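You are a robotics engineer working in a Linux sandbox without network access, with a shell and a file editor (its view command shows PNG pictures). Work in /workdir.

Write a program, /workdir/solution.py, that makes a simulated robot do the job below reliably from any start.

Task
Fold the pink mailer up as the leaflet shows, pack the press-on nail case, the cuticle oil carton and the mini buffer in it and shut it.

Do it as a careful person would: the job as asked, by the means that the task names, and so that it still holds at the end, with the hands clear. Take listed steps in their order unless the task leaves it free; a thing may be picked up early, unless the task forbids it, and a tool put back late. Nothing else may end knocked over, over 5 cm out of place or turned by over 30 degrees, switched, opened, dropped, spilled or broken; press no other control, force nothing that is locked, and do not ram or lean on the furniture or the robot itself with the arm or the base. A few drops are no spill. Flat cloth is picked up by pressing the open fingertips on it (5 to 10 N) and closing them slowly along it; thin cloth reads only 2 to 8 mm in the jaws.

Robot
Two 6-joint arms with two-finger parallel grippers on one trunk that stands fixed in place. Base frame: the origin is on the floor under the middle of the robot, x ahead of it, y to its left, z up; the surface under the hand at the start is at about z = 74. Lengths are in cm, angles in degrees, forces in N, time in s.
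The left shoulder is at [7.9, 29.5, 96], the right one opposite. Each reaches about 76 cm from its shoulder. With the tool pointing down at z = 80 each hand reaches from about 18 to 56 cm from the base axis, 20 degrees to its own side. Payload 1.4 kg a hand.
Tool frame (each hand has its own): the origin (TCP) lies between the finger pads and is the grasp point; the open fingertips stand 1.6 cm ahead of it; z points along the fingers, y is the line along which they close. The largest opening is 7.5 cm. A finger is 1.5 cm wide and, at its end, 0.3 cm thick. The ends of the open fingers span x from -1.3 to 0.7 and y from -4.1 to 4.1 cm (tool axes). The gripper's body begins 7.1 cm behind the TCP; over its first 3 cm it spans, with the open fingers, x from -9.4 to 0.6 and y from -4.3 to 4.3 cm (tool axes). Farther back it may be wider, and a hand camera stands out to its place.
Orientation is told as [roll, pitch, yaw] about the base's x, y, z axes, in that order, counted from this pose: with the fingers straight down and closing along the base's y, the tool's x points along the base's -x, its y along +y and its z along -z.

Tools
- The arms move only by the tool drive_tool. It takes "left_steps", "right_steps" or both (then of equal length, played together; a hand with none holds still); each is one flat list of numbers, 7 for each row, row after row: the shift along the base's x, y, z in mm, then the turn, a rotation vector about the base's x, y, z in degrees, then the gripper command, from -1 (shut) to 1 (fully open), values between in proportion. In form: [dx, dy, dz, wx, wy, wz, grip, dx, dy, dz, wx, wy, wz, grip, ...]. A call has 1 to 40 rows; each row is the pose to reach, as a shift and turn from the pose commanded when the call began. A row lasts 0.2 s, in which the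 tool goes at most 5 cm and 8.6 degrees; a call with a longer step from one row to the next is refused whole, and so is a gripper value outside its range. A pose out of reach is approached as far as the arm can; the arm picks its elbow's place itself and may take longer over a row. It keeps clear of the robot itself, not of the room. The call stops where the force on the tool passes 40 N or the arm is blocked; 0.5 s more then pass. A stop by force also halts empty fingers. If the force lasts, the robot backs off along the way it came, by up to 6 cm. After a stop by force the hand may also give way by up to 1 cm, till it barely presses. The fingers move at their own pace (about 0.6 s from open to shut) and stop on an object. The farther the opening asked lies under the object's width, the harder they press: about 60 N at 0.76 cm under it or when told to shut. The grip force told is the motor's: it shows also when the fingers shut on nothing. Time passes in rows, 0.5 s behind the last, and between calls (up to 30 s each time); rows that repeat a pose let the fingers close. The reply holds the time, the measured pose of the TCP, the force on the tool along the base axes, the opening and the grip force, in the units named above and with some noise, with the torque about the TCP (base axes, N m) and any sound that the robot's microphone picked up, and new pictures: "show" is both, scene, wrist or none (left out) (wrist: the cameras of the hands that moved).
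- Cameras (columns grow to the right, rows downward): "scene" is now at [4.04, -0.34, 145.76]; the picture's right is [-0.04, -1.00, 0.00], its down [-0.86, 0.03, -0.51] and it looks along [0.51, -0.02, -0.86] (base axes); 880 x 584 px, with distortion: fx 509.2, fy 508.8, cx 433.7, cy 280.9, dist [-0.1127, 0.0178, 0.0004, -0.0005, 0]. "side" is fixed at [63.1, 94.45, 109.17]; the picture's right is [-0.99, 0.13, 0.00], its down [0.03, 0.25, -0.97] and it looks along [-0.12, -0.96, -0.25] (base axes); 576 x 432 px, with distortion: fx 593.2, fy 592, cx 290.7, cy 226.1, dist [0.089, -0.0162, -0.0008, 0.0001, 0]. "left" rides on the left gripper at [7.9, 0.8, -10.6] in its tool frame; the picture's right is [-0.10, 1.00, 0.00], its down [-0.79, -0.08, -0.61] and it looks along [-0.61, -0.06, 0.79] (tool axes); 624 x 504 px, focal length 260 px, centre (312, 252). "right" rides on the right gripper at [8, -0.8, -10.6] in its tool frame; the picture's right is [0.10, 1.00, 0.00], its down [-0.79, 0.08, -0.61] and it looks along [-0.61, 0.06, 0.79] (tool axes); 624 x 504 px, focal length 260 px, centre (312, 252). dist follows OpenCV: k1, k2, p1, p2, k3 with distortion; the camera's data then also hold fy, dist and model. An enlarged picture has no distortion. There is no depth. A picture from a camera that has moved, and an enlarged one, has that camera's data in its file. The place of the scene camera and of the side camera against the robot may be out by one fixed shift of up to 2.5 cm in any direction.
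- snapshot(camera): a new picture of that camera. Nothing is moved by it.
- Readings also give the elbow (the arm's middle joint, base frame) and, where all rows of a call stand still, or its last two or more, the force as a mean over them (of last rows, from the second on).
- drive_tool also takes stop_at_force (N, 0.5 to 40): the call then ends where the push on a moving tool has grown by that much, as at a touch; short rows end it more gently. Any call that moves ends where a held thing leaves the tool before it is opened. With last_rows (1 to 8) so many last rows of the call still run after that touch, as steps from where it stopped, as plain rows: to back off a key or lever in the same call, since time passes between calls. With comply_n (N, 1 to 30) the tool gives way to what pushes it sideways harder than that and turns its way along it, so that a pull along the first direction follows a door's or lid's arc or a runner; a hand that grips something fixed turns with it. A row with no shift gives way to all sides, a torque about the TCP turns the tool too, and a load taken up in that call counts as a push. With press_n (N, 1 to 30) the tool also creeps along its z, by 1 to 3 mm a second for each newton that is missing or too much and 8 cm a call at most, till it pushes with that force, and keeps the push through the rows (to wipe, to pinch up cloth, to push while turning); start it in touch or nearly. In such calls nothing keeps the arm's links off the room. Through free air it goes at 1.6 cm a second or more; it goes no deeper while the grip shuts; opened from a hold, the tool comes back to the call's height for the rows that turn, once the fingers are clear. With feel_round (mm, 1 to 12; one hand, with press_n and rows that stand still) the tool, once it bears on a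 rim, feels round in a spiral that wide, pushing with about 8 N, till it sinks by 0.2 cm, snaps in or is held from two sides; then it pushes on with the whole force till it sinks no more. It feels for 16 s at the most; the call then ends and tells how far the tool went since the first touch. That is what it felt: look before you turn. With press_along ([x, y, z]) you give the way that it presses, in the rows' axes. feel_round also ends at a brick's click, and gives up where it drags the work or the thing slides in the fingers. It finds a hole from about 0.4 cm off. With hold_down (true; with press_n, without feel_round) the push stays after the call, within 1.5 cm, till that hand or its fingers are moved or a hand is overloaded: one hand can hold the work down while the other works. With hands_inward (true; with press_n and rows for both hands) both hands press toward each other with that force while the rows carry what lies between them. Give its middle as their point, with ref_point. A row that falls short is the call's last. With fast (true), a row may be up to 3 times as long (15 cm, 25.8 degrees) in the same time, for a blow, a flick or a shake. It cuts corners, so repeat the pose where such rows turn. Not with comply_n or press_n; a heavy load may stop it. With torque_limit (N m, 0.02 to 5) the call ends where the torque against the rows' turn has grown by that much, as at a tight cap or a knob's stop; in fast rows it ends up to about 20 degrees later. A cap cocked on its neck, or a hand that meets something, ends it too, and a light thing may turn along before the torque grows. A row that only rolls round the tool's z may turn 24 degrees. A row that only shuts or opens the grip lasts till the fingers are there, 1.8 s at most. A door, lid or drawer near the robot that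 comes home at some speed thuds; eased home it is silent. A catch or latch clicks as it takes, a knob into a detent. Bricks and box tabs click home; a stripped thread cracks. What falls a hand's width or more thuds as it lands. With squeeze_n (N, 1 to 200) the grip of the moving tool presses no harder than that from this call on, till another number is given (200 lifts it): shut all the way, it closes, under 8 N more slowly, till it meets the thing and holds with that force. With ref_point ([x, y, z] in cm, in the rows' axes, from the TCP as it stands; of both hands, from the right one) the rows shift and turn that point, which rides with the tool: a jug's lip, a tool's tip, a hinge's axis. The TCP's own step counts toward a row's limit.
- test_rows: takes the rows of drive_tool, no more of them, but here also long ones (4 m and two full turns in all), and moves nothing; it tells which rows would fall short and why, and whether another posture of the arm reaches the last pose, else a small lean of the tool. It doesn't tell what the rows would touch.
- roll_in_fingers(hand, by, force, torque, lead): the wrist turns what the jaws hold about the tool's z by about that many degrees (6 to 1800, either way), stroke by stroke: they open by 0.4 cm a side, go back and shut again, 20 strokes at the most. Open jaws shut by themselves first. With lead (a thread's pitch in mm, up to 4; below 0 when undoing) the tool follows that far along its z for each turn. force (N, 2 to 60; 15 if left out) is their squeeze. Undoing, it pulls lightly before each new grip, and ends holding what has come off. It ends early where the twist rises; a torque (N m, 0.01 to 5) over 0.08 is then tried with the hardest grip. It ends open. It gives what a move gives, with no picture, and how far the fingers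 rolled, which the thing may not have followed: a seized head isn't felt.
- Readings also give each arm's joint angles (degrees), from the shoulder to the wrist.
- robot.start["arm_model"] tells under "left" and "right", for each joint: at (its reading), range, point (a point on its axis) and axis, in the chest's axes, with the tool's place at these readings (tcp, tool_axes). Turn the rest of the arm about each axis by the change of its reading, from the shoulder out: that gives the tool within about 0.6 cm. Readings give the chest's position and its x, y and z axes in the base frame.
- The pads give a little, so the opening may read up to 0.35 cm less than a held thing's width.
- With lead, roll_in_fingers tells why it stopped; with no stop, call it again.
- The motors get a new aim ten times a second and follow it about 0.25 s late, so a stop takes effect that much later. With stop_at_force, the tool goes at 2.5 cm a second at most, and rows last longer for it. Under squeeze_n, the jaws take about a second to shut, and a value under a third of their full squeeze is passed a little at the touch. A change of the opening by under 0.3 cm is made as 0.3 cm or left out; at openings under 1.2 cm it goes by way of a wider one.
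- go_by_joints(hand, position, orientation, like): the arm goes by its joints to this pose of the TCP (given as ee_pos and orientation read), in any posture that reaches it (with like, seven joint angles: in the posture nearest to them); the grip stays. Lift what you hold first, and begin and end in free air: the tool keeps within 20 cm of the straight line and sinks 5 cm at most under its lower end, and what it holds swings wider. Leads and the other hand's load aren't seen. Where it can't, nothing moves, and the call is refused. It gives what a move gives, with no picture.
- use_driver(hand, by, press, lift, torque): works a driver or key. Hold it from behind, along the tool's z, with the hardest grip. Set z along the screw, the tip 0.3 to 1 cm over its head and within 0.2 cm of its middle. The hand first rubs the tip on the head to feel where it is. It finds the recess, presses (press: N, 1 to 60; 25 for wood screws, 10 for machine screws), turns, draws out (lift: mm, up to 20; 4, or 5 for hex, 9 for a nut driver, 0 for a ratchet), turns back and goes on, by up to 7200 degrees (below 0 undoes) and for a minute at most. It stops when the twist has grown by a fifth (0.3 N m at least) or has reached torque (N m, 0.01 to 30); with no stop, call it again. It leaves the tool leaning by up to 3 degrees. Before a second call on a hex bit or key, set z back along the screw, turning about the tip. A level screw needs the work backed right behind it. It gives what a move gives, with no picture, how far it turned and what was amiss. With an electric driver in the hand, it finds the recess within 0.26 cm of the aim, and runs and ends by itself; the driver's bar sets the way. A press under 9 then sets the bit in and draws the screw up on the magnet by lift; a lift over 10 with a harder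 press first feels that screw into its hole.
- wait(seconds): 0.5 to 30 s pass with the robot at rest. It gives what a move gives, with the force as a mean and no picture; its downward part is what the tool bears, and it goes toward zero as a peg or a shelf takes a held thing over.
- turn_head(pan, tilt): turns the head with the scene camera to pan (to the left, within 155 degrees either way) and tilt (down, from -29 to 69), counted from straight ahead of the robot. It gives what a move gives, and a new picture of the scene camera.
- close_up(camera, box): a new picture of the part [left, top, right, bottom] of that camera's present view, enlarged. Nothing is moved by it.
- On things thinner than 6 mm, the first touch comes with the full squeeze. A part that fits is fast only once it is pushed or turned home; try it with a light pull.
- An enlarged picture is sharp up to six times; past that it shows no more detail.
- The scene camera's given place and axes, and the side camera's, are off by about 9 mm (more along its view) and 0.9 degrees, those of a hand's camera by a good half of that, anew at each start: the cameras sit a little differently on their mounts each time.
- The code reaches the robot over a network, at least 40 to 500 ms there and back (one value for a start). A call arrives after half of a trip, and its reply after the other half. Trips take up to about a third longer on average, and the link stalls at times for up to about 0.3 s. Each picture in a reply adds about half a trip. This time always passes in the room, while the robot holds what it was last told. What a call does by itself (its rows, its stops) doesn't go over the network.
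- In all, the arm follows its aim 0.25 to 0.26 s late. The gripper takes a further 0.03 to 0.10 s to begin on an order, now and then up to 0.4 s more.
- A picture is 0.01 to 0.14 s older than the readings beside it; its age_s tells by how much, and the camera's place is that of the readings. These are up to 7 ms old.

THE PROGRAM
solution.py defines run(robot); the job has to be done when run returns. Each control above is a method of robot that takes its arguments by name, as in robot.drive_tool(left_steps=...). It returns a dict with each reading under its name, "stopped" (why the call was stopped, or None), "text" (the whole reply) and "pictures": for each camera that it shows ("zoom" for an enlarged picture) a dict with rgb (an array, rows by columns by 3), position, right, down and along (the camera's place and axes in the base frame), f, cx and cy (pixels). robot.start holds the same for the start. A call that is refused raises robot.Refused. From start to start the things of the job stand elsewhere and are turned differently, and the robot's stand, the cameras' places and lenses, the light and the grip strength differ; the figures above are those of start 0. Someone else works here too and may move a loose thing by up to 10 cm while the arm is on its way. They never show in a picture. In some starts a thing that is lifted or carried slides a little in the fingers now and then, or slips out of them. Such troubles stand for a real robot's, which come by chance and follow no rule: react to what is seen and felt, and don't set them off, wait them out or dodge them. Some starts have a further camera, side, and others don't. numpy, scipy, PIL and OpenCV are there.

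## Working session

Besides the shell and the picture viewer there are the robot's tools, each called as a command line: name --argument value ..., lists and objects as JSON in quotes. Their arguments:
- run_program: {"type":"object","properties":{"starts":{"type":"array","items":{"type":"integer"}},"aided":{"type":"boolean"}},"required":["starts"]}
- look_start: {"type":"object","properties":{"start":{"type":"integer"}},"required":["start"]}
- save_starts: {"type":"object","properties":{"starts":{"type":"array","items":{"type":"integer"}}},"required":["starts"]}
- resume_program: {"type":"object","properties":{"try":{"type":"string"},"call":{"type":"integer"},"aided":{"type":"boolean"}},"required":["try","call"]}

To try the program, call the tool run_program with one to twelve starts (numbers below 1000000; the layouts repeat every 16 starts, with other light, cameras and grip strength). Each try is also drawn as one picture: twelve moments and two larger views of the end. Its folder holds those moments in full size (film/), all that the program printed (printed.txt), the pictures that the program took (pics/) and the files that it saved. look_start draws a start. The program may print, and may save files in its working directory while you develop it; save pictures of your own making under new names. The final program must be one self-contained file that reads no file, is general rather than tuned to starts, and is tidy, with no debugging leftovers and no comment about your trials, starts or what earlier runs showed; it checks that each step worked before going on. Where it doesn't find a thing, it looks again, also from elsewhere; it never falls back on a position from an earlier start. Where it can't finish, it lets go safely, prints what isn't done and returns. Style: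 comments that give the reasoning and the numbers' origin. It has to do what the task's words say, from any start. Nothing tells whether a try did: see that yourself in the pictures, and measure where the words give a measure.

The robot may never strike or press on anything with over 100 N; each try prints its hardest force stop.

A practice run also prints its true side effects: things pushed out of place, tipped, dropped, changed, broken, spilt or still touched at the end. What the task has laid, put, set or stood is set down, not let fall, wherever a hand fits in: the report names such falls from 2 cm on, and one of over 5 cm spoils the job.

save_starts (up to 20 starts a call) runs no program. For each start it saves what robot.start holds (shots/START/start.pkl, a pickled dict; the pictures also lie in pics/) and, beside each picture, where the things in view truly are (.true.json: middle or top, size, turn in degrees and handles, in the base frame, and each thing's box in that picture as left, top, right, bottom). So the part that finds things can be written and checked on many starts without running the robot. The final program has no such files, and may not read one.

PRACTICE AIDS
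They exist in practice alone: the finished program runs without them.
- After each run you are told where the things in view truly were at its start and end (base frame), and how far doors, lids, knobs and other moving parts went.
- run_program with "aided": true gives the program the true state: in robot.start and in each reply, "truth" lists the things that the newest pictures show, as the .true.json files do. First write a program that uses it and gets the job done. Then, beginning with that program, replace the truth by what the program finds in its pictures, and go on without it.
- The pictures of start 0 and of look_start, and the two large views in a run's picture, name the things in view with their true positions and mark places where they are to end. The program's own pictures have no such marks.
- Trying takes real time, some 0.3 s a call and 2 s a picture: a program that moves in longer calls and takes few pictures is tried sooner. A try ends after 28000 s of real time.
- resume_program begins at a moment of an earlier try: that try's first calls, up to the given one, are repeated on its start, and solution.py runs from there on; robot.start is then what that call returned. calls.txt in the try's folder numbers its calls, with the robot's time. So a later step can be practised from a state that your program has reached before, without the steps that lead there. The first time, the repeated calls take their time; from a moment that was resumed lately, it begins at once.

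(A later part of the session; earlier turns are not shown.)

```bash
cd /workdir/src; cat k_pack.py l_job.py
```

```text
# ---------------------------------------------------------------- packing

# Place and turn in the mailer, or their mirror image. They leave room for the fingers, the tuck flap and the wings.
PLACES = {CASE: (-2.6, 1.8, 0), CARTON: (-2.0, -2.9, 0), BUFFER: (5.8, 0.8, 90)}
SOFT_GRIP = 6  # N; the carton is light card
CARD_COLOUR = vec(0.3, -0.11)  # the mailer's inside, counted from the colour that the table would have in its pink light
SNUG = 1.0  # just over the floor the carton is moved up to the case, for the tuck flap comes down 1.1 cm inside the front wall


class Packer(Folder):
    """Moving the goods from the tray into the mailer."""

    def __init__(self, robot):
        super().__init__(robot)
        self.packed, self.cramped_shifts = {}, []

    def find_goods(self):
        """Survey the table, and find each of the goods that are still to be packed closely."""
        self.survey()
        view, tray = self.head_view(gaze=self.gaze), self.space.things[TRAY]
        self.space.things = {TRAY: tray}
        for name in GOODS:
            with suppress(Failed):
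                if name not in self.packed:
                    in_tray = Thing(name, tray.centre + TRAY_FLOOR * UP, tray.yaw)
                    thing, view = self.search(in_tray, view if self.gaze == GAZES[0] else None, name != CASE)
                    around = thing.centre + 10 * vec(list(product((-1, 1), (-1, 1), (0,))))
                    self.space.things[name] = find(self.head_view(around), self.wood, thing, 2)[0]

    def uncover_tray(self):
        """Slide the mailer to where its lid hides less of the tray, and look again."""
        places = [self.mailer, *Slides(self.space, self.mailer).stands(FOR_PACKING)]
        goal = min(places, key=lambda state: self.hidden(state) + apart(state.pose, self.mailer.pose) / 150)
        if goal is not self.mailer:
            self.slide_to(goal)
            self.find_goods()

    def spot(self, name, view, thing, radius, turn=12):
        """A thing where a hand's view shows it, or None. Glare may leave little of the carton, which will do if that is in its place."""
        seen, score = find(view, self.wood_for(name), thing, radius, turn)
        least = 0.06 if thing.name == CARTON else 0.25
        return seen if score > least + 0.1 * norm(seen.centre - thing.centre) / radius else None

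    def look_at(self, name, thing, radius):
        """Put a hand's pose right by where its camera shows a thing."""
        hand, view = self.hands[name], self.hand_view(name)
        seen = self.spot(name, view, thing, radius)
        if seen:
            turn = rot(UP, np.clip(thing.yaw - seen.yaw, -8, 8))
            hand.shift, hand.turn = hand.shift + thing.centre - view.pivot - turn @ (seen.centre - view.pivot), turn @ hand.turn
        return bool(seen)

    def in_hand(self, name, thing, p, R):
        """Where a held thing would be if the hand were back at a pose. So a grip off its middle shows, and so does a slide."""
        hand, view = self.hands[name], self.hand_view(name)
        view.turn, view.shift = R @ hand.pose[1].T, p - hand.pose[0]
        if np.abs(hand.opening - thing.size[1:]).min() > 0.7:
            raise Failed(f'the {thing.name} has left the jaws')
        return self.spot(name, view, thing, 2.5, 1) or thing

    def look_in(self, name):
        """Find one of the goods in the mailer, whose walls may hide it from the head. It is packed if the lid's flaps pass it."""
        view = self.look(self.prepare([look_in()], []).hand)
        card = view.keep_to(vec([self.mailer.at(u, v, 6.3) for u, v in product((-9, 9), (-5.7, 5.7))]))
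        by_head = self.space.things.pop(name, None)
        by_hand, score = find(view, (*(card - CARD_COLOUR), 0), Thing(name, self.mailer.at(0, 0, CARD), 0), 9, 90)
        thing = by_hand if score > 0.3 else by_head
        if not thing:
            raise Failed(f'the {name} is not to be seen')
        u, v, _ = self.mailer.local(thing.corners()).T
        if self.mailer.gap('base', thing.centre) < 0.5 and ((np.abs(u).max() < 8.6 and v.min() > -4.2) or not self.can_pick(thing, self.mailer)):
            self.packed[name] = self.mailer.local(thing.centre)
        return thing

    def drag_tray(self, goal, turn=0):
        """Fingertips pull the tray by its floor. Shut, they keep its turn by pulling from ahead of its middle; open, they can turn it."""
        tray = self.space.things[TRAY]
        spots, heading = vec(list(product((-5, -2.5, 0, 2.5, 5), np.arange(-8, 8.1, 4 / 3)))), (unit(goal - tray.centre) @ tray.R)[:2]
        askew = np.abs(spots @ (-heading[1], heading[0])) - 0.3 * spots @ heading

        def path(turn):
            return [tray.moved(tray.centre + k * (goal - tray.centre), tray.yaw + k * turn) for k in np.linspace(0, 1, 5)]
        best, ample = np.argsort(askew)[:22], np.clip(1.5 * turn, -75, 75)  # the tray follows only part of the hand's turn
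        plan = self.prepare([press_on(spots[best], 10, path(0), tray, cost=askew[best] / 6 + 0.4 + abs(turn) / 20),
                             press_on(list(product((-2.5, 0, 2.5), (-4.5, -3, 0, 3, 4.5))), 10, path(ample), tray, WIDE)], [])
        if not self.look_at(plan.hand, tray, 3):
            raise Failed('the tray is not where it was')
        steps = plan.steps(self.mailer)
        self.touch_down(plan.hand, *steps[1:3])
        self.rig.move(plan.hand, steps[3:], stride=1.2)
        self.held = plan
        self.find_goods()

    def can_pick(self, thing, mailer):
        plan = choose(self.space, mailer, [pick_and_put(thing)], [])
        return plan and plan.room > 0.8

    def fetch_tray(self, name, radius):
        """Draw the tray no farther than brings one of the goods within a radius of the shoulder on its side of the mailer."""
        things, table = self.space.things, self.space.table
        tray, thing = things[TRAY], things[name]
        foot = FOOT['left' if tray.centre[1] > self.mailer.centre[1] else 'right']

        def cost(shift):
            X = np.concatenate([tray.underside() + k * shift for k in (0.5, 1)])
            room = min(table.map.read(table.free, X).min(), table.map.read(table.inside, X).min() + 1)
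            gap = min(self.mailer.gap(panel, X + UP).min() for panel in PANELS)
            reach = norm((thing.centre + shift - foot)[:2])
            shunned = sum(max(10 - norm(shift - tried), 0) for tried in self.cramped_shifts)
            return norm(shift) + 4 * max(reach - radius, 0) + 50 * max(1 - room, 0) + 16 * max(6 - gap, 0) + 3 * shunned
        shift = min(vec(list(product(range(-30, 11, 2), range(-20, 21, 2), (0,)))), key=cost)
        if norm(shift) < 2 or tray.gap(thing.centre) > 0:
            raise Failed(f'no hand gets at the {name}')
        try:
            self.drag_tray(tray.centre + shift)
        except Cramped:
            self.cramped_shifts.append(shift)
            raise

    def tray_error(self):
        """The tray's place at the beginning, and the turn that would set it as it was then."""
        return self.tray_home.centre, wrap(self.tray_home.yaw - self.space.things[TRAY].yaw, 180)

    def tray_is_home(self):
        return not self.tray_home or (norm(self.tray_home.centre - self.space.things[TRAY].centre) < 2.7 and abs(self.tray_error()[1]) < 24)

    def goals_for(self, name):
        u, v, yaw = PLACES[name]
        sides = [np.sign(self.packed[CASE][0] * PLACES[CASE][0])] if CASE in self.packed else (1, -1)
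        return [(side * u, v, yaw + half) for side in sides for half in (0, 180)]

    def lower(self, name, step, offsets, push):
        """Come down to a pose by way of offsets from it. Friction sends the hand sideways as it sets off, so it is put right at each."""
        hand = self.hands[name]
        self.rig.move(name, [Step(step.p + offsets[0], step.R)], stride=0.8)
        for offset in offsets[1:]:
            lack = np.clip(step.p + offset - hand.pose[0], (-1.4, -1.4, -4), 1.4)
            self.rig.go(name, hand.aim[0] + lack, push=-push * UP * (offset is offsets[-1]), stride=0.4)

    def hover(self, name, height):
        """Friction holds a hand back from so small a move, so what it still lacks of the height is added to its aim."""
        hand = self.hands[name]
        lack = height - hand.aim[0][2]
        for _ in range(4):
            self.rig.go(name, hand.aim[0] + lack * UP)
            lack = np.clip(height - hand.pose[0][2], -0.6, 0.6)
            if -0.3 < lack < 0.2:
                break

    def pick(self, plan, thing):
        """Gives the pose in which the jaws closed."""
        rig, hand, steps = self.rig, self.hands[plan.hand], plan.steps(self.mailer)
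        seen = self.look_at(hand.name, thing, 3)
        rig.move(hand.name, steps[1:2], stride=1.5)
        if not self.look_at(hand.name, thing, 2 if seen else 3):
            raise Failed(f'the {thing.name} is not where it was')
        self.lower(hand.name, steps[2], [2.3 * UP, 1.8 * UP, ZERO], 3)
        if self.feel(hand.name, thing.centre[2], 1.0) < -1.3:
            raise Failed(f'a finger came down on the {thing.name}')
        # Jaws that stay wider than the thing hold the tray's rim too. Then they take it again, above the rim.
        for rise in (0.1, 0.7, 0.95):
            self.hover(hand.name, steps[3].p[2] + rise)
            rig.go(hand.name, jaws=0, squeeze_n=SOFT_GRIP, rest=4)
            if hand.opening < thing.size[1] + 0.2:
                break
            rig.go(hand.name, jaws=hand.opening + 1, rest=2)
        if np.abs(hand.opening - thing.size[1:]).min() > 0.7:
            raise Failed(f'the jaws missed the {thing.name}')
        p, R = hand.pose
        self.space.things.pop(thing.name, None)
        self.space.loads[hand.name] = (thing.underside() - p) @ R
        rig.go(hand.name, p + 2.8 * UP, stride=0.8)
        return p, R

    def put(self, plan, thing, p, R):
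        hand, steps = self.hands[plan.hand], plan.steps(self.mailer)
        # It stays low until it is beside the mailer, so that it would not fall far.
        beside = self.mailer.at(19 * np.sign(self.mailer.local(p)[0]), -1, steps[5].p[2] - TABLE)
        if self.space.room(hand.name, beside[None], steps[4].R[None], hand.opening, self.mailer)[0] > 1 and norm(p - self.mailer.centre) > 22:
            self.travel(hand.name, beside, steps[4].R)
        self.travel(hand.name, steps[4].p, steps[4].R)
        self.look(hand.name)
        off = (self.in_hand(hand.name, thing, p, R).centre - p) @ R - (thing.centre - steps[3].p) @ steps[3].R
        step = Step(steps[6].p - steps[6].R @ (off * (1, 0, 1)), steps[6].R)
        self.rig.go(hand.name, step.p + 7.2 * UP, step.R)
        self.set_down(hand.name, step, SNUG * self.mailer.v * (thing.name == CARTON))

    def set_down(self, name, step, aside=ZERO):
        """Lower what a hand holds until it bears on what is under it, and only then let go."""
        rig, hand = self.rig, self.hands[name]
        self.lower(name, step, [3.2 * UP, 2.2 * UP] + [0.8 * UP, 0.7 * UP + aside] * bool(aside.any()) + [aside], 2.5)
        if hand.pose[0][2] > step.p[2] + 2.3:
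            raise Failed('what the hand holds has caught on something')
        rig.go(name, jaws=hand.opening + 1.0, push=-1.5 * UP, rest=2)
        self.space.loads = {}
        rig.go(name, hand.aim[0] + 8 * UP, stride=1)

    def pack(self, name):
        self.find_goods()
        if name not in self.space.things:
            self.uncover_tray()
        thing = self.space.things.get(name)
        if not thing or self.mailer.gap('base', thing.centre) < 0.5:
            thing = self.look_in(name)
        if name in self.packed:
            return
        way = pick_and_put(thing, self.goals_for(name))
        if self.mailer.gap('base', thing.centre) > 0.5:
            # The tray is only moved if moving the mailer, even right away, would not do.
            if not self.can_pick(thing, self.mailer.moved((-99, 0), 0)):
                return self.fetch_tray(name, 49)
            if best_stand(self.space, self.mailer, FOR_PACKING, [({}, [way], [])])[0] < -2:
                return self.fetch_tray(name, 44)
            self.stand(FOR_PACKING, [({}, [way], [])])
        plan = self.prepare([way], [])
        p, R = self.pick(plan, thing)
        try:
            self.put(plan, thing, p, R)
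        except Failed:
            if self.space.loads and self.hands[plan.hand].opening > 1:
                self.travel(plan.hand, p + 3.2 * UP, R)
                self.set_down(plan.hand, Step(p, R))
            raise
        self.look_in(name)


# ---------------------------------------------------------------- the job

# The arms are short and their wrists turn little, so each stage has its own best place and turn for the base (x, y, yaw).
FOR_WING = {'R': (36, -12, -135), 'L': (32, -11, -88)}
FOR_WALLS, FOR_SIDES, FOR_PACKING, FOR_LID = (38, -12, -135), (41, -11, -84), (37, -9, -90), (39, -5, -158)
FOR_REFOLD = {'wingR': (33, -13, -128), 'wingL': (36, -16, -88)}
UPRIGHT_WING, TURNED_EAR = 80, 74
FRONT_ENOUGH = 149  # after less the front wall leans out, and its ears then stand too high for the side walls to roll over them
RIDGE = 9.2         # where the top of a side wall is highest until its tabs are home
TRIES = 7
EARS = ('fearR', 'bearR', 'fearL', 'bearL')
HOLDS = {'L': [AT_EAR], 'R': [AT_SIDE]}


def wing_sweeps(name, rest):
    """A finger that fits under a low wing may lack the reach to fold it right over. Then it first raises it for a better one."""
    return [sweep_over(name, 168, 10.6, rest)] + [sweep_over(name, 85, 10.6, rest, 1.3)] * (rest < 35)


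def wing_works(mailer, side):
    name, holds = 'wing' + side, [ON_LID[side]]
    rest = mailer.angle[name]
    return ([({}, [flip_up(name, 12)], holds)] * (rest < 7)
            + [({name: angle}, wing_sweeps(name, angle), holds) for angle in {max(rest, 14), max(rest, 40)}])


def side_works(side):
    ears = dict.fromkeys(EARS, 90)
    return [(ears, [roll_over(side)], HOLDS[side]), ({**ears, **dict.fromkeys(wall_creases(side), 90)}, [press_top(side, RIDGE, 14)], [])]


def side_doubts(side):
    return {'outer' + side: 24, 'inner' + side: 24, 'back': 10, 'front': 4}


def front_works(rest):
    """While the wall is lifted, the base has to be held near it or it tilts. Then that hand makes way for the wall."""
    angles = {'back': 78, 'lid': -55, 'front': rest}
    return ([(angles, [sweep_over('front', 100, 19, rest, rocked=rest < ROCK)], [AFTER_ROCKING if rest < ROCK else BY_FRONT])] * (rest < 30)
            + [({**angles, 'front': max(rest, 45)}, [sweep_over('front', FRONT_BEND, 19, 45)], [ON_BASE])])


class Job(Packer):
    """The steps of the leaflet. The wings are bent first, because they are the only handles that the flat blank has."""

    def __init__(self, robot):
        super().__init__(robot)
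        self.clicks, self.presses = dict.fromkeys(SIGN, 0), dict.fromkeys(SIGN, 0)
        self.flips, self.front_bends, self.twists = dict.fromkeys(SIGN, 0), [], 0
        self.caught = self.trouble = None
        self.tidying = [('put the tray back', self.tray_is_home, lambda: self.drag_tray(*self.tray_error()), {})]

    def raise_wing(self):
        """The blank is hard to turn before it has a handle, so the wing that has more room as it lies comes first."""
        def task(side):
            return (*FOR_WING[side][:2], FOR_WING[side][2] if handles(self.mailer) else self.mailer.yaw), wing_works(self.mailer, side)

        def merit(side):
            return best_stand(self.space, self.mailer, *task(side))[0] + 0.1 * (side == 'L') + self.mailer.angle['wing' + side]
        sides = [side for side in SIGN if self.mailer.angle['wing' + side] <= UPRIGHT_WING]
        side = sides[0] if len(sides) == 1 else max(sides, key=merit)
        name = 'wing' + side
        self.stand(*task(side))
        for _ in range(2):
            if self.mailer.angle[name] < 7:
                self.flips[side] += 1
                self.flip(name, [ON_LID[side]], (9, 11, 13, 15)[self.flips[side] % 4])
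        if self.mailer.angle[name] >= 7:
            self.sweep(name, wing_sweeps(name, self.mailer.angle[name]), [ON_LID[side]])

    def raise_back(self):
        self.stand(FOR_WALLS, [({}, Z_FOLDS, [BY_BACK])] + front_works(0))
        self.back_wall()
        self.survey(back=15, lid=15, bearR=6, bearL=6)

    def raise_front(self):
        self.stand(FOR_WALLS, front_works(self.mailer.angle['front']))
        upright = self.mailer.angle['front'] >= 30
        bend = self.sweep('front', *front_works(self.mailer.angle['front'])[0][1:], most=14)
        self.front_bends += [bend] * upright

    def front_stands(self):
        """The ears may stop the wall short of the full bend. Then it gains by a second bending, and hardly by a third."""
        return self.mailer.angle['front'] > (66 if max(self.front_bends, default=0) > FRONT_ENOUGH else max(66, 114 - 16 * len(self.front_bends)))

    def turn_ear(self, name):
        """The place is chosen for the ears that are still to come too, which saves sliding."""
        later = [ear for ear in EARS if self.mailer.angle[ear] <= TURNED_EAR]
        self.stand(FOR_SIDES, [(dict.fromkeys(later[:k], 90), [swing_in(ear)], [AT_FRONT]) for k, ear in enumerate(later)] + side_works('L')[:1])
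        before = self.mailer.angle[name]
        self.swing(name, [AT_FRONT])
        if self.mailer.angle[name] < min(before + 15, 60):
            raise Cramped('the ear did not turn from there')

    def close_side(self, side):
        clicks = self.rig.clicks
        try:
            if self.mailer.stands(side):
                self.presses[side] += 1
                if self.presses[side] > 1:
                    self.squeeze_wall(side)
                self.press_tabs(side, RIDGE + (0.3, 0, -0.3)[self.presses[side] % 3], min(12 + 4 * self.presses[side], HARDEST))
            else:
                self.presses[side] = 0
                self.stand(FOR_SIDES, side_works(side), 0.9)
                self.side_wall(side, HOLDS[side])
        finally:
            self.clicks[side] += self.rig.clicks - clicks
        self.survey(**side_doubts(side))
        if self.clicks[side] > 1:
            self.mailer = self.mailer.but(**dict.fromkeys(wall_creases(side), 90)).settled()

    def square_wing(self, name):
        """A wing that leans inward is in the tuck flap's way, and one that leans outward catches on the side wall."""
        if self.mailer.angle[name] > 94:
            self.stand(self.mailer.pose, [({}, EASE_WING[name], ON_BOX)])
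            self.twist(EASE_WING[name], **{name: 90})
        else:
            self.stand(FOR_REFOLD[name], [({}, [refold(name)], ON_BOX)])
            self.refold_wing(name)
        self.caught = None
        self.survey(**{name: 8})

    def bend_tuck(self):
        """This also opens the lid, if it is half shut."""
        self.stand(FOR_LID, [({}, BEND_TUCK, ON_BOX), ({'lid': -49, 'tuck': 80}, [tuck_in()], ON_BOX)])
        self.twist(BEND_TUCK, tuck=76, lid=np.interp(self.mailer.angle['lid'], (-60, 0), (-49, -28)))
        self.twists += 1

    def tucked(self):
        return self.mailer.angle['lid'] > max(55, 160 - self.mailer.angle['tuck'])

    def close_lid(self):
        self.twists = 0
        try:
            if self.tucked():
                self.stand(FOR_LID, [({}, [press_lid()], [])])
                self.press_again(HARDEST)
            else:
                self.stand(FOR_LID, [({}, [tuck_in()], ON_BOX)])
                self.shut(21)
        except Failed as trouble:
            self.mailer = self.mailer.but(tuck=min(self.mailer.angle['tuck'], 98))
            self.caught = min(EASE_WING, key=self.mailer.angle.get) if isinstance(trouble, Jammed) else None
            raise
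        self.survey(lid=25, tuck=20)

    def stages(self):
        """Lists of steps. A step is a name, whether it is done, the work, and the creases in doubt if that breaks off."""
        def side_wall(side):
            # Each of its two tabs clicks as it goes home.
            return ('roll the side walls in', lambda: self.mailer.stands(side) and (self.clicks[side] > 1 or self.presses[side] > 2),
                    partial(self.close_side, side), side_doubts(side))

        def wings(least, most):
            return [('set the wings square', lambda name=name: self.tucked() or (least < self.mailer.angle[name] < most and name != self.caught),
                     partial(self.square_wing, name), {'lid': 10, name: 10}) for name in EASE_WING]
        yield [('find the mailer', lambda: self.mailer is not None, self.survey, {})]
        yield [('bend the wings', lambda some=some: some(self.mailer.angle['wing' + side] > UPRIGHT_WING for side in SIGN),
                self.raise_wing, {'wingR': 26, 'wingL': 26}) for some in (any, all)]
        yield [('raise the back wall', lambda: self.mailer.angle['back'] > 52, self.raise_back, {'back': 20, 'lid': 20, 'wingR': 10})]
        yield [('raise the front wall', self.front_stands, self.raise_front, {'front': 26, 'fearR': 11, 'fearL': 11})]
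        yield [('turn the ears in', lambda ear=ear: self.mailer.angle[ear] > TURNED_EAR or self.mailer.stands('L'),
                partial(self.turn_ear, ear), {'back': 10, ear: 24}) for ear in EARS] + [side_wall('L')]
        yield [side_wall(side) for side in 'LR']
        yield [('pack the ' + name, lambda name=name: name in self.packed, partial(self.pack, name), {}) for name in GOODS]
        yield self.tidying
        yield from ([step] for step in wings(85, 97))
        # A finger slides off a flap that stands at much less than a right angle, instead of laying it over.
        yield [('shut the lid', lambda: self.tucked() or self.mailer.angle['lid'] < 8, self.bend_tuck, {'lid': 30, 'tuck': 20}), *wings(81, 100),
               ('bend the tuck flap', lambda: self.tucked() or self.mailer.angle['tuck'] > 77 - 6 * self.twists, self.bend_tuck, {'lid': 22, 'tuck': 25}),
               ('shut the lid', lambda: self.tucked() and self.mailer.angle['lid'] > 83, self.close_lid, {'lid': 30, 'tuck': 20})]

    def recover(self, creases):
        for side in SIGN:
            if self.presses[side] and self.clicks[side] < 2:
                creases = {**side_doubts(side), **creases}
        for _ in range(3):
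            try:
                self.back_off()
                self.space.things = {name: thing for name, thing in self.space.things.items() if name == TRAY}
                self.survey(**creases)
                return
            except Failed as trouble:
                print(f'While getting clear: {trouble}.')
                creases = {'back': 10, 'lid': 15, **creases}

    def attempt(self, text, work, creases):
        """After any trouble, get clear and look at everything again. A place that is cramped, or brings the same trouble twice, is shunned."""
        try:
            work()
        except Failed as trouble:
            print(f'Trying to {text}: {trouble}.')
            if self.mailer and (isinstance(trouble, Cramped) or str(trouble) == self.trouble):
                self.space.cramped.append(self.mailer.pose)
            self.trouble = str(trouble)
            self.recover(creases)
        else:
            self.space.cramped, self.trouble = [], None

    def finish(self, stage):
        """Work at the first step that is not done, for a later look may show that an earlier one has failed."""
        tries = [0] * len(stage)
        while True:
            k = next((k for k, (_, done, *_) in enumerate(stage) if not done()), None)
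            if k is None or tries[k] == TRIES:
                return [] if k is None else stage[k:]
            tries[k] += 1
            self.attempt(stage[k][0], *stage[k][2:])

    def do(self):
        """Each stage rests on those before it, but none on the tidying, which is also seen to at the very end."""
        stages = list(self.stages())
        for k, stage in enumerate(stages):
            left = self.finish(stage)
            if left and stage is not self.tidying:
                left += [step for later in stages[k + 1:] if later is not self.tidying for step in later]
                break
        left += self.finish(self.tidying)
        if left:
            self.recover({})
            print('Not done: ' + ', '.join(dict.fromkeys(text for text, *_ in left)) + '.')
        else:
            print('The mailer is folded, packed and shut.')


def run(robot):
    Job(robot).do()
```

```bash
cd /workdir/src; cat h_ways.py
```

```text
# ---------------------------------------------------------------- ways to handle card

SWEEP_JAWS = 3.5
ROCK = 16
LOOP = 2.3
HEM, HEM_JAWS = 3.3, 3.4  # how far the fingertips reach over a fold of the lid, and the opening that then holds its flap at 140 degrees
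EAR_BEND, FRONT_BEND = 170, 156  # as far as they go: then they spring back to about upright
# The angles of a side wall's three creases as it is rolled in. The middle one gives way first, up to its end at 99.
ROLL = ((6, 7, 3), (26, 18, 7), (48, 30, 10), (72, 43, 12), (88, 58, 13), (89, 86, 13), (90, 99, 27), (90, 99, 52))
SLANTS = (0, -15, 15, -30, 30, -45, 45)
GRIP_OF_TABLE = 0.65  # friction of card on the table, from the force while dragging
# Places on the free edges for a finger, clear of the thumb notch and of the tabs.
EDGE = {'front': [(u, -12.2) for u in (-3.5, 3.5)],
        **{'inner' + side: [(s * 22.85, 0)] for side, s in SIGN.items()},
        **{'wing' + side: [(s * 14, 19)] for side, s in SIGN.items()}}


def press_on(spots, force=22, path=(), tray=None, jaws=0, cost=0.0, after=None):
    """Fingertips stand on the mailer's base or in the tray, to hold it or to drag it along a path. Open, they can turn it too."""
    def steps(mailer, turn, spot):
        def pose(thing):
            R = thing.R @ turn
            return thing.centre + spot @ thing.R[:, :2].T + (TRAY_FLOOR if tray else CARD) * UP - R[..., 2] * TIP + corner_drop(R), R
        p, R = pose(tray or mailer)
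        yield Step(p + (6 if tray else 4) * UP, R, jaws, ZERO, mailer)
        yield Step(p + UP, R, jaws, ZERO, mailer)
        yield Step(p, R, jaws, -force * UP, mailer)
        for before, state in zip(path, path[1:]):
            drag = GRIP_OF_TABLE * unit(pose(state)[0] - pose(before)[0])
            yield Step(*pose(state), jaws, force * (drag - UP), mailer if tray else state)
    R, lean = leaning((0, 15, 30, 45) if tray else (0, 11, 22, 32), 12 if jaws else 8)
    level = np.abs(R[:, 2, 1]) * jaws < 0.1
    return Way(steps, (R[level], 0.7 * (lean[level] / 32) ** 2), spots, ('table', TRAY if tray else 'base'), cost=cost, after=after)


def rock_back():
    """Shut fingertips press on the raised lid. The mailer rocks about its back crease, and what lay flat leaves the table."""
    def steps(mailer, turn, spot):
        R, rocked = mailer.R @ turn, mailer.but(base=ROCK)
        offset = corner_drop(R) - R[..., 2] * TIP
        yield Step(mailer.on('lid', spot, CARD / 2) + offset + 3 * UP, R, 0, ZERO, mailer)
        yield Step(mailer.on('lid', spot, CARD / 2) + offset, R, 0, ZERO, mailer)
        yield Step(rocked.on('lid', spot, CARD / 2) + offset, R, 0, ZERO, rocked)
    R, lean = leaning((0, 15, 30))
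    return Way(steps, (R, lean / 100), [(0, 19), (0, 16.5)], ('lid',))


def flip_up(name, force):
    """The outer finger's pad slides against a flat edge, bears hard on it, and carries it up by friction."""
    def steps(mailer, turn, spot):
        R, out = mailer.R @ turn, mailer.crease(name)[1]
        offset = corner_drop(R) - fingertip(R, WIDE, out) - CARD / 2 * UP
        p = mailer.on(name, spot) * (1, 1, 0) + (TABLE + CARD / 2) * UP + offset
        yield Step(p + out + 4 * UP, R, WIDE, ZERO, mailer)
        yield Step(p + out + 0.8 * UP, R, WIDE, ZERO, mailer)
        yield Step(p + out, R, WIDE, -5 * UP, mailer)
        yield Step(p, R, WIDE, -5 * UP - force * out, mailer)
        for angle, share in ((16, 1), (30, 1), (45, 0.8), (60, 0.4)):
            state = mailer.but(**{name: angle})
            yield Step(state.on(name, spot) + offset, R, WIDE, -share * force * out, state)
    # The least lean that keeps the inner finger off the card: the edge slips sooner with more.
    return Way(steps, turns(PANELS[name][2], (6.5,), (0, -12, 12, -24, 24, -34, 34), (0, 180)), EDGE[name], ('table', name))


def bearing(mailer, name, spot, R, depth, jaws):
    """Where the TCP is when the outer finger bears on a panel's outer face, so far in from its free edge.

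    While the panel is flatter than the finger, it is the edge that lies on the finger.
    """
    edge, out = mailer.on(name, spot, -CARD / 2), mailer.crease(name)[1]
    along, face = mailer.across(name)
    finger = -R[..., 2]
    return edge - np.where(dot(finger, face)[..., None] > 0, depth * finger, depth * along - corner_drop(R)) - fingertip(R, jaws, out)


def sweep_over(name, bend, length, rest, cost=0.0, rocked=False):
    """The outer finger goes under a raised panel, leaning, and comes upright as it pushes the panel round its level crease.

    Upright, it keeps its height however the load makes the soft wrist lag.
    """
    def steps(mailer, turn, spot):
        rest, (crease, out, up) = mailer.angle[name], mailer.crease(name)
        jaws, deepest, mailer = (WIDE, 2.4, mailer.but(**{name: ROCK + 1})) if rocked else (SWEEP_JAWS, 1.8, mailer)
        width = dot(mailer.on(name, spot) - crease, mailer.across(name)[0])[..., None]

        def turned(angle):
            return rot(np.cross(up, out), np.interp(angle, (35, 80), (27, 0))) @ mailer.R @ turn
        R = turned(rest)
        # A finger that comes near the table feels for it, or it might dig in as it goes on.
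        bite = np.maximum((mailer.on(name, spot)[..., 2:] - TABLE - 0.3 - corner_drop(R)[..., 2:]) / -R[..., 2:, 2], 0)
        low = bite < deepest + 0.4 * (not rocked)
        p, down = bearing(mailer, name, spot, R, np.where(low, bite, deepest), jaws), 4 * low
        yield Step(p + 2 * out + 4 * UP, R, jaws, ZERO, mailer)
        yield Step(p + 2 * out, R, jaws, -down * UP, mailer)
        # A low edge stays on the finger by friction, which takes a push toward the crease.
        stick = np.interp(rest, (22, 35), (6, 0))
        yield Step(p + 0.1 * UP, R, jaws, -stick * out * (not rocked), mailer)
        for angle in [a for a in (25, 45, 65, 85, 110, 132, 152) if mailer.angle[name] + 7 < a < bend - 10] + [bend]:
            state, depth = mailer.but(**{name: angle}), np.interp(angle, (45, 85), (2, 1.3))
            along, face = state.across(name)
            # The push is that for a soft crease: too much would send the finger up and over the edge.
            push = 0.7 * face * crease_torque(length, angle, rest) / (width - depth * (angle > 80)) - along * np.interp(angle, (35, 80), (stick, 0))
            opening = np.interp(angle, (17, 65), (jaws, SWEEP_JAWS))
            yield Step(bearing(state, name, spot, turned(angle), depth, opening), turned(angle), opening, push, state)
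    # Under a low edge there is no room for a slanting fingertip.
    tilts, twists = ((0, -15, 15), (0, 180)) if rest < 20 else ((0, -18, 18, -32, 32), (0, 180, 20, -20, 160, 200))
    return Way(steps, turns(PANELS[name][2], (6, 15, -3), tilts, twists), EDGE[name], ('table', name), cost=cost)


def roll_over(side):
    """The inner finger carries a side flap up and over; the outer one comes down behind the outer wall and backs it."""
    outer, top, inner = creases = wall_creases(side)

    def poses(mailer, turn, spot):
        out, rest = mailer.crease(outer)[1], vec([mailer.angle[name] for name in creases])
        # It ends off the middle, so that the finger's heel is clear of the walls.
        aside, sprung = 2 * turn[..., 1, :1] * (0, 1), rest[1] + rest[2] > 85

        def turned(lean):
            return rot(np.cross(UP, out), lean) @ mailer.R @ turn

        def backing(state, R, jaws, height, push):
            tip = state.on(outer, (SIGN[side] * (9.82 + height), 0) + aside, -CARD / 2)
            return Step(tip - fingertip(R, jaws, out), R, jaws, push, state)
        # A wall that has sprung open again is first set upright by the outer finger, while the inner one lies on its flap.
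        if sprung:
            for wall in np.linspace(rest[0], 86, 4):
                state, R = mailer.but(**{outer: wall}), turned(np.clip(100 - wall, 38, 60))
                p = bearing(state, outer, PANELS[top][1] + aside, R, 1.4, 4.8)
                yield Step(p, R, 4.8, (wall - rest[0]) / 12 * state.across(outer)[1], state)
            yield backing(mailer.but(**{outer: 90}), turned(12), 4.8, 4.5, -3 * out)
        stages = [stage for stage in ROLL[1:] if sum(stage[1:]) > min(rest[1] + rest[2] + 4, 150)]
        for angles in [np.maximum(ROLL[0], rest)] * (not sprung) + stages:
            state = mailer.but(**dict(zip(creases, np.maximum(angles, (rest[0], 0, 0)))))
            slope, fold = sum(state.angle[name] for name in creases), sum(angles[1:])
            R, (along, face) = turned(np.interp(slope, (50, 125), (34, 0))), state.across(inner)
            edge = state.on(inner, spot + np.interp(slope, (16, 160), (0, 1)) * aside, -CARD / 2)
            # The finger draws toward the free edge, for a push the other way would bend the inner crease alone.
            depth = np.interp(slope, (16, 50, 160, 240), (2, 2.8, 2.6, 1.6))
            tip = edge - np.where(dot(R[..., 2], face)[..., None] < 0, -depth * R[..., 2] - 0.6 * out, depth * along - 0.15 * out)
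            jaws = 0 if slope < 130 else min(WIDE, dot(state.crease(top)[0] - state.on(inner, (SIGN[side] * 21, 0)), out) + np.interp(fold, (100, 150), (3, 0.6)))
            yield Step(tip - fingertip(R, jaws, -out), R, jaws, face * crease_torque(11, fold / 2) / 4.2 * (fold < 120), state)
        # The tabs only reach their slots when the fingers squeeze close to them.
        yield backing(mailer.but(**dict.fromkeys(creases, 90)), turned(0), 2.6, 1.7, -8 * UP)

    def steps(mailer, turn, spot):
        mailer = mailer.but(back=90)
        first, *others = poses(mailer.but(**{'fear' + side: 90, 'bear' + side: 90}), turn, spot)
        gap, above = (2.5, UP) if first.jaws == 0 else (1.1, -first.R[..., 2])
        start = first.p + gap * mailer.crease(outer)[1]
        yield from [Step(start + rise * above, first.R, first.jaws, ZERO, mailer) for rise in (4, 0)] + [first] + others
    return Way(steps, turns(PANELS[outer][2], (0,), (0, -15, 15, -28, 28), (0, 180)), EDGE[inner], ('table', *creases, 'fear' + side, 'bear' + side))


def swing_in(name):
    """Shut fingers reach down beside an ear whose wall is raised, and push it right round its crease."""
    wall, radii = PANELS[name][0], BALLS[:FINGER_BALLS, 3]
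    (s, _), (_, t) = PANELS[name][2], PANELS[wall][2]

    def against(state, R, spot, gap=0.0):
        """The TCP's place when the fingers, which widen upward, are at a gap from the ear."""
        p = state.on(name, spot[..., :2]) - TIP * R[..., 2]
        outside, over = state.beside(name, p[..., None, :] + BALLS[:FINGER_BALLS, :3] @ np.swapaxes(R, -1, -2))
        level = state.across(name)[1] * (1, 1, 0)
        return p - (gap + np.where(outside < radii / 2, over + radii + CARD / 2, 0).max(-1)[..., None]) * level / dot(level, level)

    def steps(mailer, turn, spot):
        rest, loose = mailer.angle[name], wall == 'back' and not mailer.stands('L')
        for angle in np.linspace(rest, EAR_BEND, 2 + int((EAR_BEND - rest) / 20)):
            # A wall that nothing holds leans the way that its ear is pushed (angles as measured).
            state = mailer.but(**{name: angle, wall: min(mailer.angle[wall], 90) + loose * np.interp(angle, (0, 45, 90, 135, 170), (28, 22, 8, 0, -5))})
            # The third number of a spot tells how far the hand rolls along with the ear.
            R = mailer.R @ turn @ spin(spot[..., 2:] * s * t * np.interp(angle, (20, 150), (0, 1)) * UP)
            if angle == rest:
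                p = against(mailer, R, spot, 1.4)
                yield Step(p - 6 * R[..., 2], R, 0, ZERO, mailer)
                yield Step(p, R, 0, ZERO, mailer)
            yield Step(against(state, R, spot), R, 0, 0.8 * crease_torque(5.65, angle, rest) / 3.8 * state.across(name)[1], state)
    R, lean = leaning((0, 14, 28, 42))
    heel = atan2(t * R[:, 1, 0], -s * R[:, 0, 0])
    keep, spots = np.abs(heel + 25) < 90, [(s * 13.5, t * 8.8, roll) for roll in (0, 45, 90)]
    # A finger that leans over the loose back wall meets the ear near its crease, and pushes up the wall instead.
    cost = lean / 40 + np.abs(heel + 15) / 120 + (wall == 'back') * 5 * np.maximum(s * R[:, 0, 2] + 0.22, 0)
    return Way(steps, (R[keep], cost[keep]), spots, (name, wall), cost=(0, 0.15, 0.4))


def pinch(mailer, name, turn, spot):
    """The pose of a hand whose fingertips reach to a spot of a panel; turn is given in the panel's frame."""
    R = mailer.frame(name)[0] @ turn
    return mailer.on(name, spot, 0.35 * name.startswith('outer')) - TIP * R[..., 2], R


def in_plane(out, slants):
    """Tool axes, in a panel's frame, that come over its edge on one side and close on its faces, and their cost."""
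    out = vec(*out, 0)
    slant, side = vec(list(product(slants, (1, -1)))).T
    return spin(np.outer(slant, UP)) @ axes(-out + 0 * side[:, None], np.outer(side, np.cross(UP, out))), np.abs(slant) / 100


def take_wall(name, spots, path=()):
    """An upright wall is pinched from above, to keep it and the mailer in place or to slide them along a path."""
    def steps(mailer, turn, spot):
        # A crease springs back from a few degrees. The front wall's ears would jam on the base if it leant inward.
        mailer = mailer.but(**{name: mailer.angle[name] + np.clip(86 - mailer.angle[name], -6, 8) * (not mailer.stands('L'))})
        p, R = pinch(mailer, name, turn, spot)
        yield Step(p - 6 * R[..., 2], R, wide, ZERO, mailer)
        yield Step(p, R, wide, ZERO, mailer)
        yield Step(p, R, 0, ZERO, mailer)
        if not path:
            # The hand is too soft sideways to keep anything in place by itself; the table's friction does that.
            yield Step(p, R, 0, -10 * UP, mailer)
        for state in path:
            state = mailer.moved(state.centre, state.yaw)
            yield Step(*pinch(state, name, turn, spot), 0, -2 * UP, state)
    wide = 4.5 if name in HANDLES else 3.5
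    layers = [layer + name[-1] for layer in ('top', 'inner', 'fear', 'bear') if name.startswith('outer')]
    return Way(steps, in_plane(PANELS[name][2], SLANTS), spots, layers, name)


def take_ear(side):
    """A back ear is pinched and set upright together with its wall, which also holds the mailer."""
    name = 'bear' + side

    def steps(mailer, turn, spot):
        mailer = mailer.but(**{name: mailer.angle[name] + 4})
        p, R = pinch(mailer, name, turn, spot)
        yield Step(p - 5 * R[..., 2], R, 2.6, ZERO, mailer)
        yield Step(p, R, 2.6, ZERO, mailer)
        for k in (0, 0.5, 1):
            state = mailer.but(back=(1 - k) * mailer.angle['back'] + k * 90)
            yield Step(*pinch(state, name, turn, spot), 0, -k * np.interp(state.angle[name], (0, 80), (3, 10)) * UP, state)
    return Way(steps, in_plane((0, 1), range(-72, 73, 6)), [(SIGN[side] * u, 8.3) for u in (12.4, 13, 13.6)], ('fear' + side,), name)


def carry(name, out, slants, spots, goals, askew=0):
    """A panel is pinched and taken through goals, each a few angles of the creases that it hangs on."""
    def steps(mailer, turn, spot):
< truncated lines 238-265 >
...e(state, name, turn, spot, jaws, depth, gap=0.0, steep=0.0, push=(0, 0)):
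    """Jaws astride the fold between the lid and one of its flaps, pushing along the lid and onto it.

    The outer fingertip is at a depth past the fold and a gap off the lid, and the fingers are steeper than the lid by an angle.
    """
    _, out, face = state.crease(name)
    Q = rot(np.cross(face, out), steep)
    R, tip = Q @ state.frame('lid')[0] @ turn, state.on('lid', spot, -CARD / 2 - gap) - depth * out
    return Step(tip - fingertip(R, jaws, -Q @ face), R, jaws, push[1] * face - push[0] * out, state)


def lay_over(mailer, name, turn, spot):
    """Open jaws slide over the lid's rim and lay a flap over."""
    for depth, gap, jaws, angle in ((-4.8, 1.8, 5.4, 0), (-2.3, 1.8, 5.4, 0), (1, 1.8, 5.4, 110), (1.7, 0.4, 3.8, 121), (HEM, 0.2, HEM_JAWS, 136)):
        yield astride(mailer.but(**{name: max(angle, mailer.angle[name])}), name, turn, spot, jaws, depth, gap, push=(5 * (depth > 0), 0))


def refold(name):
    """A wing is squeezed nearly flat. It springs up between the fingers, which only clear it wide open and with one of them on the lid."""
    def steps(mailer, turn, spot):
        yield from lay_over(mailer, name, turn, spot)
        yield astride(mailer.but(**{name: bend_for(92)}), name, turn, spot, 1.5, HEM)
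        for depth in (2.7, -3.3):
            yield astride(mailer.but(**{name: 92}), name, turn, spot, WIDE, depth, -0.7)
    return Way(steps, in_plane(PANELS[name][2], SLANTS + (-60, 60)), [(PANELS[name][1][0], v) for v in (18, 19.3)], (name, 'lid', 'tuck'))


def tuck_in(depth=HEM):
    """The lid is lowered by its fold, with the tuck flap held back. Inside the front wall the jaws let it unfold.

    The flap is not squeezed flat, for it has to spring against that wall to hold the lid.
    """
    def steps(mailer, turn, spot):
        def step(lid, tuck, jaws, steep=0, along=0, more=0, depth=depth):
            # The push along the lid goes through the flap, 3 cm from the lid, and so helps to shut it.
            onto = max(crease_torque(17.5, lid - mailer.angle['lid']) - 3 * along, 0) / (11.4 - depth)
            return astride(mailer.but(lid=lid, tuck=tuck), 'tuck', turn, spot, jaws, depth, 0, steep, (along, onto + more))
        yield from lay_over(mailer, 'tuck', turn, spot)
        # By the last of these the push is steep enough for the mailer to stay in place without being held.
        for lid, along in zip(np.linspace(mailer.angle['lid'], 40, 6)[1:], (2, 2, 2, 2.5, 3)):
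            yield step(lid, 140, HEM_JAWS, 0, along)
        # By degrees the tool comes to halve the angle between lid and flap.
        for lid, half, steep, along in ((50, 21, 10, 2.5), (61, 23, 20, 1.5), (72, 27, 29, 0.5)):
            yield step(lid, 180 - 2 * half, max(HEM_JAWS, 2 * min(depth, 4) * sin(half) + 2 * CARD), steep, along)
        # Then the front finger climbs over the ridge, wide enough not to hook under it, and comes down on the lid just behind it.
        for lid, steep, ahead, more in ((72, 50, 0.9, 0), (73, 80, 1.9, 0), (78, 100, 1.9, 1), (89, 105, -1.5, 3), (91, 91, -1.5, 5)):
            yield step(lid, 178 - lid, depth + ahead, steep, 0.5, more)
        yield step(91, 90, 0, 82, 0, 6, 1.5)
    return Way(steps, in_plane((0, 1), SLANTS), [(u, 23.6) for u in (-2, 0, 2)], ('tuck', 'lid', 'front'), cost=(0.3, 0, 0.3), held_for=10)


def press_lid():
    """Shut fingertips press down a lid whose flap is inside the front wall."""
    def steps(mailer, turn, spot):
        for lid, gap, force in ((mailer.angle['lid'], 4, 0), (mailer.angle['lid'], 1, 0), (91, 0, 10)):
            R, state = mailer.R @ turn, mailer.but(lid=lid, tuck=181 - lid)
            yield Step(state.on('lid', spot, -CARD / 2 - gap) - R[..., 2] * TIP + corner_drop(R), R, 0, -force * UP, state)
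    R, lean = leaning((0, 15))
    return Way(steps, (R, lean / 30), [(0, 22)], ('lid', 'tuck', 'front'))


def z_fold(bend, wing, lid):
    """The right wing, pinched, carries the lid's crease round the back wall's arc while the lid keeps its slope.

    A pinch slips at about 0.8 N m, so it is as near to that crease as the wing's shape allows.
    """
    def steps(mailer, turn, spot):
        p, R = pinch(mailer, 'wingR', turn, spot)
        yield Step(p - 5.5 * R[..., 2], R, 3.5, ZERO, mailer)
        yield Step(p, R, 3.5, ZERO, mailer)
        rest, first = mailer.angle['back'], mailer.angle['back'] + mailer.angle['lid']
        for back in np.linspace(rest, bend, 8):
            slope = np.interp(back, (rest, bend), (first, lid))
            state = mailer.but(back=back, lid=slope - back, wingR=np.interp(back, (rest, rest + 30), (mailer.angle['wingR'], wing)))
            force = (crease_torque(19, back, rest) + crease_torque(17.5, max(back - slope, 0))) / 6.3
            yield Step(*pinch(state, 'wingR', turn, spot), 0, force * state.across('back')[1], state)
    return Way(steps, in_plane((1, 0), SLANTS), [(9.9, 15)], ('lid', 'table'), 'wingR', abs(wing - 92) / 60 + abs(lid - 40) / 60)


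def pick_and_put(thing, goals=()):
    """Goods are taken by their long sides and set down at one of the goals, each a place and a turn in the mailer."""
    width, wide = thing.size[1], min(WIDE, thing.size[1] + 2.8)

    def steps(mailer, turn, spot):
        def pose(centre, Q, lean, jaws):
            R = Q @ spin(lean[..., None] * vec(1, 0, 0)) @ turn
            return centre + (0.25 + np.abs(R[..., 2:, 1]) * jaws / 2) * UP + corner_drop(R) - TIP * R[..., 2], R
        p, R = pose(thing.centre, thing.R, spot[..., 0], wide)
        yield Step(p + 7 * UP, R, wide, ZERO, mailer)
        yield Step(p + 2.5 * UP, R, wide, ZERO, mailer)
        yield Step(p, R, wide, ZERO, mailer)
        yield Step(*pose(thing.centre, thing.R, spot[..., 0], width), width, ZERO, mailer)
        if goals:
            p, R = pose(mailer.on('base', spot[..., 2:4], CARD / 2), mailer.R @ spin(spot[..., 4:] * UP), spot[..., 1], width)
            yield Step(p + 7.7 * UP, R, width, ZERO, mailer)
            yield Step(p + 3 * UP, R, width + 0.9, ZERO, mailer)
            yield Step(p, R, width + 0.9, ZERO, mailer)
    # Jaws that lean across the thing still have to meet both its sides: open, one may be 1.3 cm higher than the other.
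    most = atan2(1.3, wide)
    spots = vec([(a, b, *goal) for a, b, goal in product((0, -most, most), (0, -16, 16), goals or [()])])
    cost = np.abs(spots[:, 0]) / most * 0.7 + np.abs(spots[:, 1]) / 50
    return Way(steps, turns((0, 1), (0,), (0, -15, 15, -30, 30), (0, 180)), spots, ('table', *SIZES), cost=cost)


def look_in():
    """A hand's camera looks steeply down into the mailer."""
    def steps(mailer, turn, spot):
        R = mailer.R @ turn
        yield Step(mailer.on('base', spot, 24) + 8 * R[..., 0] * (1, 1, 0) - R @ CAMERA, R, WIDE, ZERO, mailer)
    R, lean = leaning((0, 15, 30))
    aimed = R[:, 2] @ unit(-CAMERA) < -cos(43)
    return Way(steps, (R[aimed], lean[aimed] / 40), [(0, 0)])


HANDLES = {'wingR': [(10.6, 18.5)], 'wingL': [(-10.6, 18.5)], 'front': [(u, -8.6) for u in (-6.5, -4, 4, 6.5)]}
ON_LID = {side: press_on(list(product(s * vec(-5, -1, 3), (10, 15, 19)))) for side, s in SIGN.items()}
BY_BACK = press_on(list(product((0, 2, 4, 6), (-2,))))
BY_FRONT, AFTER_ROCKING = (press_on(list(product((-4, 0, 4), (-0.5,))), after=way) for way in (None, rock_back()))
# The farther aside the base is held, the more a push on the front wall turns it.
ON_BASE = press_on(list(product((-5, -2, 0, 2, 5), (2.5,))), cost=(0.7, 0.2, 0, 0.2, 0.7))
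RIGHTING = press_on(list(product((-4, 0, 4), (0, 1.5))), 7)
AT_SIDE = take_wall('outerL', [(-12.6, v) for v in (-2, 0, 2)])
AT_FRONT = take_wall('front', HANDLES['front'])
ON_BOX = [AT_FRONT] + [press_top(side, 9.4, 13, -4.3, (0, -20, 20, -31, 31, -42, 42)) for side in SIGN]
AT_EAR = take_ear('R')
Z_FOLDS = [z_fold(140, wing, lid) for wing in (94, 80) for lid in (24, 38)]
EASE_WING = {name: [carry(name, PANELS[name][2], SLANTS, HANDLES[name], [], -8)] for name in ('wingR', 'wingL')}
# A crease has some play. The lid is left at the front end of its play, so that it does not give way when the flap is laid over.
BEND_TUCK = [carry('tuck', (0, 1), SLANTS, [(u, 25.6) for u in (-4, 0, 4)], [{'lid': -92, 'tuck': 154}, {'lid': -25, 'tuck': 82}], askew)
             for askew in (25, -20)]


# ---------------------------------------------------------------- where to work

def apart(pose, other):
    """How far poses (x, y, yaw) are from each other; 4 degrees count as a centimetre."""
    off = vec(pose) - other
    return np.hypot(norm(off[..., :2]), wrap(off[..., 2]) / 4)


def handles(mailer):
    """The panels by which the mailer can be slid and turned."""
    return ['front'] if mailer.angle['front'] > 55 else [name for name in ('wingR', 'wingL') if mailer.angle[name] > 55]


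class Slides:
    """The poses within the hands' reach to which the mailer can be slid without touching anything, and the ways there."""

    GRID = np.stack(np.meshgrid(np.arange(22, 56, 1.5), np.arange(-33, 13, 1.5), np.arange(-200, -44, 5), indexing='ij'), -1)
    POSES, NODES = GRID.reshape(-1, 3), np.arange(GRID.size // 3).reshape(GRID.shape[:3])

    def __init__(self, space, mailer):
        self.mailer, self.first = mailer, self.node(mailer.pose)
        self.room = self.clearances(space).ravel()
        a = self.NODES[1:-1, 1:-1, 1:-1].ravel()
        a, b = np.repeat(a, 27), (a[:, None] + self.NODES[:3, :3, :3].ravel() - self.NODES[1, 1, 1]).ravel()
        free = np.minimum(self.room[a], self.room[b]) > min(0.3, self.room[self.first] - 0.1)
        a, b = a[free], b[free]
        cost = apart(self.POSES[a], self.POSES[b]) * (1 + 2 * (worry(self.room[a]) + worry(self.room[b])) ** 2)
        self.before = csgraph.dijkstra(csr_matrix((cost, (a, b)), (len(self.room),) * 2), False, self.first, True)[1]

    def clearances(self, space):
        """Flat card passes under the robot's chest, and raised card over the tray. The base may jut over the table's edge."""
        table, X = space.table, self.mailer.local(self.mailer.rims())
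        ground, things = table.map.points(), [thing for thing in space.things.values() if self.mailer.gap('base', thing.centre) > 1]
        maps = np.stack([np.min([table.free, box_gap(ground, *TRUNK)] + [thing.gap(ground) for thing in things], 0),
                         np.minimum(table.free, ground[..., 0] - CHEST[1][0]), table.inside + 4.5])
        kinds = [X[X[:, 2] < 4], X[X[:, 2] > 3], self.mailer.local(self.mailer.outline('base'))]
        places = np.pad(self.GRID[:, :, :1, :2], ((0, 0), (0, 0), (0, 0), (0, 1)))
        return np.stack([np.min([table.map.read(image, places + points @ rot(UP, yaw).T).min(-1) for image, points in zip(maps, kinds) if len(points)], 0)
                         for yaw in self.GRID[0, 0, :, 2]], -1)

    def node(self, pose):
        return np.argmin(apart(pose, self.POSES))

    def state(self, pose):
        return self.mailer.moved(pose, pose[2])

    def stands(self, home):
        nodes = self.NODES[::2, ::2, ::2].ravel()
        poses = self.POSES[nodes[(self.before[nodes] >= 0) & (self.room[nodes] > 1)]]
        return map(self.state, poses[np.argsort(apart(home, poses))[:90]])

    def path(self, goal):
        nodes = [np.argmin(apart(goal.pose, self.POSES) + 99 * (self.before < 0))]
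        while self.before[nodes[0]] >= 0:
            nodes.insert(0, self.before[nodes[0]])
        poses = self.POSES[nodes]
        poses[1:-1] = (poses[:-2] + 2 * poses[1:-1] + poses[2:]) / 4
        return [self.mailer, *map(self.state, poses[:0:-2][::-1])]

    def room_if_slipping(self, pose):
        """Under fingers that press near its middle, the blank may fall 60 % short of its turn."""
        state, short = self.state(pose), 0.6 * wrap(self.mailer.yaw - pose[2])
        centre = state.at(0, 9, 0) - rot(UP, short) @ (9 * state.v)
        return min(self.room[self.node(pose)], self.room[self.node(vec(*centre[:2], pose[2] + short))])

    def looped(self, path):
        """Pressed card turns with the fingers only while it slides, by 2 degrees to the centimetre. Loops make up the distance."""
        poses = np.unwrap([state.pose for state in path], axis=0, period=360)
        loops = round((abs(poses[-1, 2] - poses[0, 2]) / 2 - norm(poses[-1, :2] - poses[0, :2])) / (2 * np.pi * LOOP) + 0.4)
        if loops < 1:
            return path
        k = np.linspace(0, 1, 10 * loops + 1)
        line = np.transpose([np.interp(k, np.linspace(0, 1, len(path)), column) for column in poses.T])
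        ways = [line + LOOP * (arm_plane(phase + 360 * loops * k)[0] - arm_plane(phase + 0 * k)[0]) for phase in range(0, 360, 45)]
        return [*map(self.state, min(ways, key=lambda way: sum(worry(self.room_if_slipping(pose)) for pose in way)))]


def best_stand(space, mailer, home, works, inertia=0.5):
    """A score and a pose near home with room for all works, or else for the first ones.

    A work is the angles that it starts from, its ways and its holds.
    """
    def score(state, bonus, floor):
        bonus, room = bonus - 0.035 * apart(home, state.pose) - sum(max(0, 1 - apart(pose, state.pose) / 4) for pose in space.cramped), enough
        for k, (angles, ways, holds) in enumerate(hardest_first):
            if room + bonus > floor:
                plan = choose(space, state.but(**angles), ways, holds)
                room = min(room, plan.room if plan else -2)
                if room + bonus <= floor:
                    hardest_first.insert(0, hardest_first.pop(k))
        return room + bonus - 5 * (room < 0.2)
    hardest_first, enough = list(works), 1.3
    best = score(mailer, inertia, -np.inf), mailer
    for state in Slides(space, mailer).stands(home) if best[0] < enough else ():
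        best = max(best, (score(state, 0, best[0]), state), key=lambda pair: pair[0])
    return best if best[0] > -2 or len(works) == 1 else best_stand(space, mailer, home, works[:(len(works) + 1) // 2], inertia)


def plan_slide(space, mailer, goal):
    """The grip that slides the mailer to a goal, or as far toward it as one grip reaches. A handle is better than friction."""
    slides, spots = Slides(space, mailer), list(product((-5, 0, 5), (-3, 3, 9)[:2 + (mailer.angle['back'] < 7)]))
    path, (force, jaws) = slides.path(goal), (19, WIDE) if abs(wrap(goal.yaw - mailer.yaw)) > 5 else (12, 0)
    for by_handle, share in product((True, False), (1, 0.75, 0.5, 0.3)):
        part = path[:1 + int(np.ceil(share * (len(path) - 1)))]
        ways = ([take_wall(name, HANDLES[name], part) for name in handles(mailer)] if by_handle
                else [press_on(spots, force, slides.looped(part) if share > 0.3 else part, jaws=jaws)])
        plan = (by_handle or share == 0.3 or slides.room_if_slipping(part[-1].pose) > 0) and choose(space, mailer, ways, [])
        if plan and plan.room > 0.4:
            return plan
    raise Failed('no hand can slide the mailer to where there is room')
```

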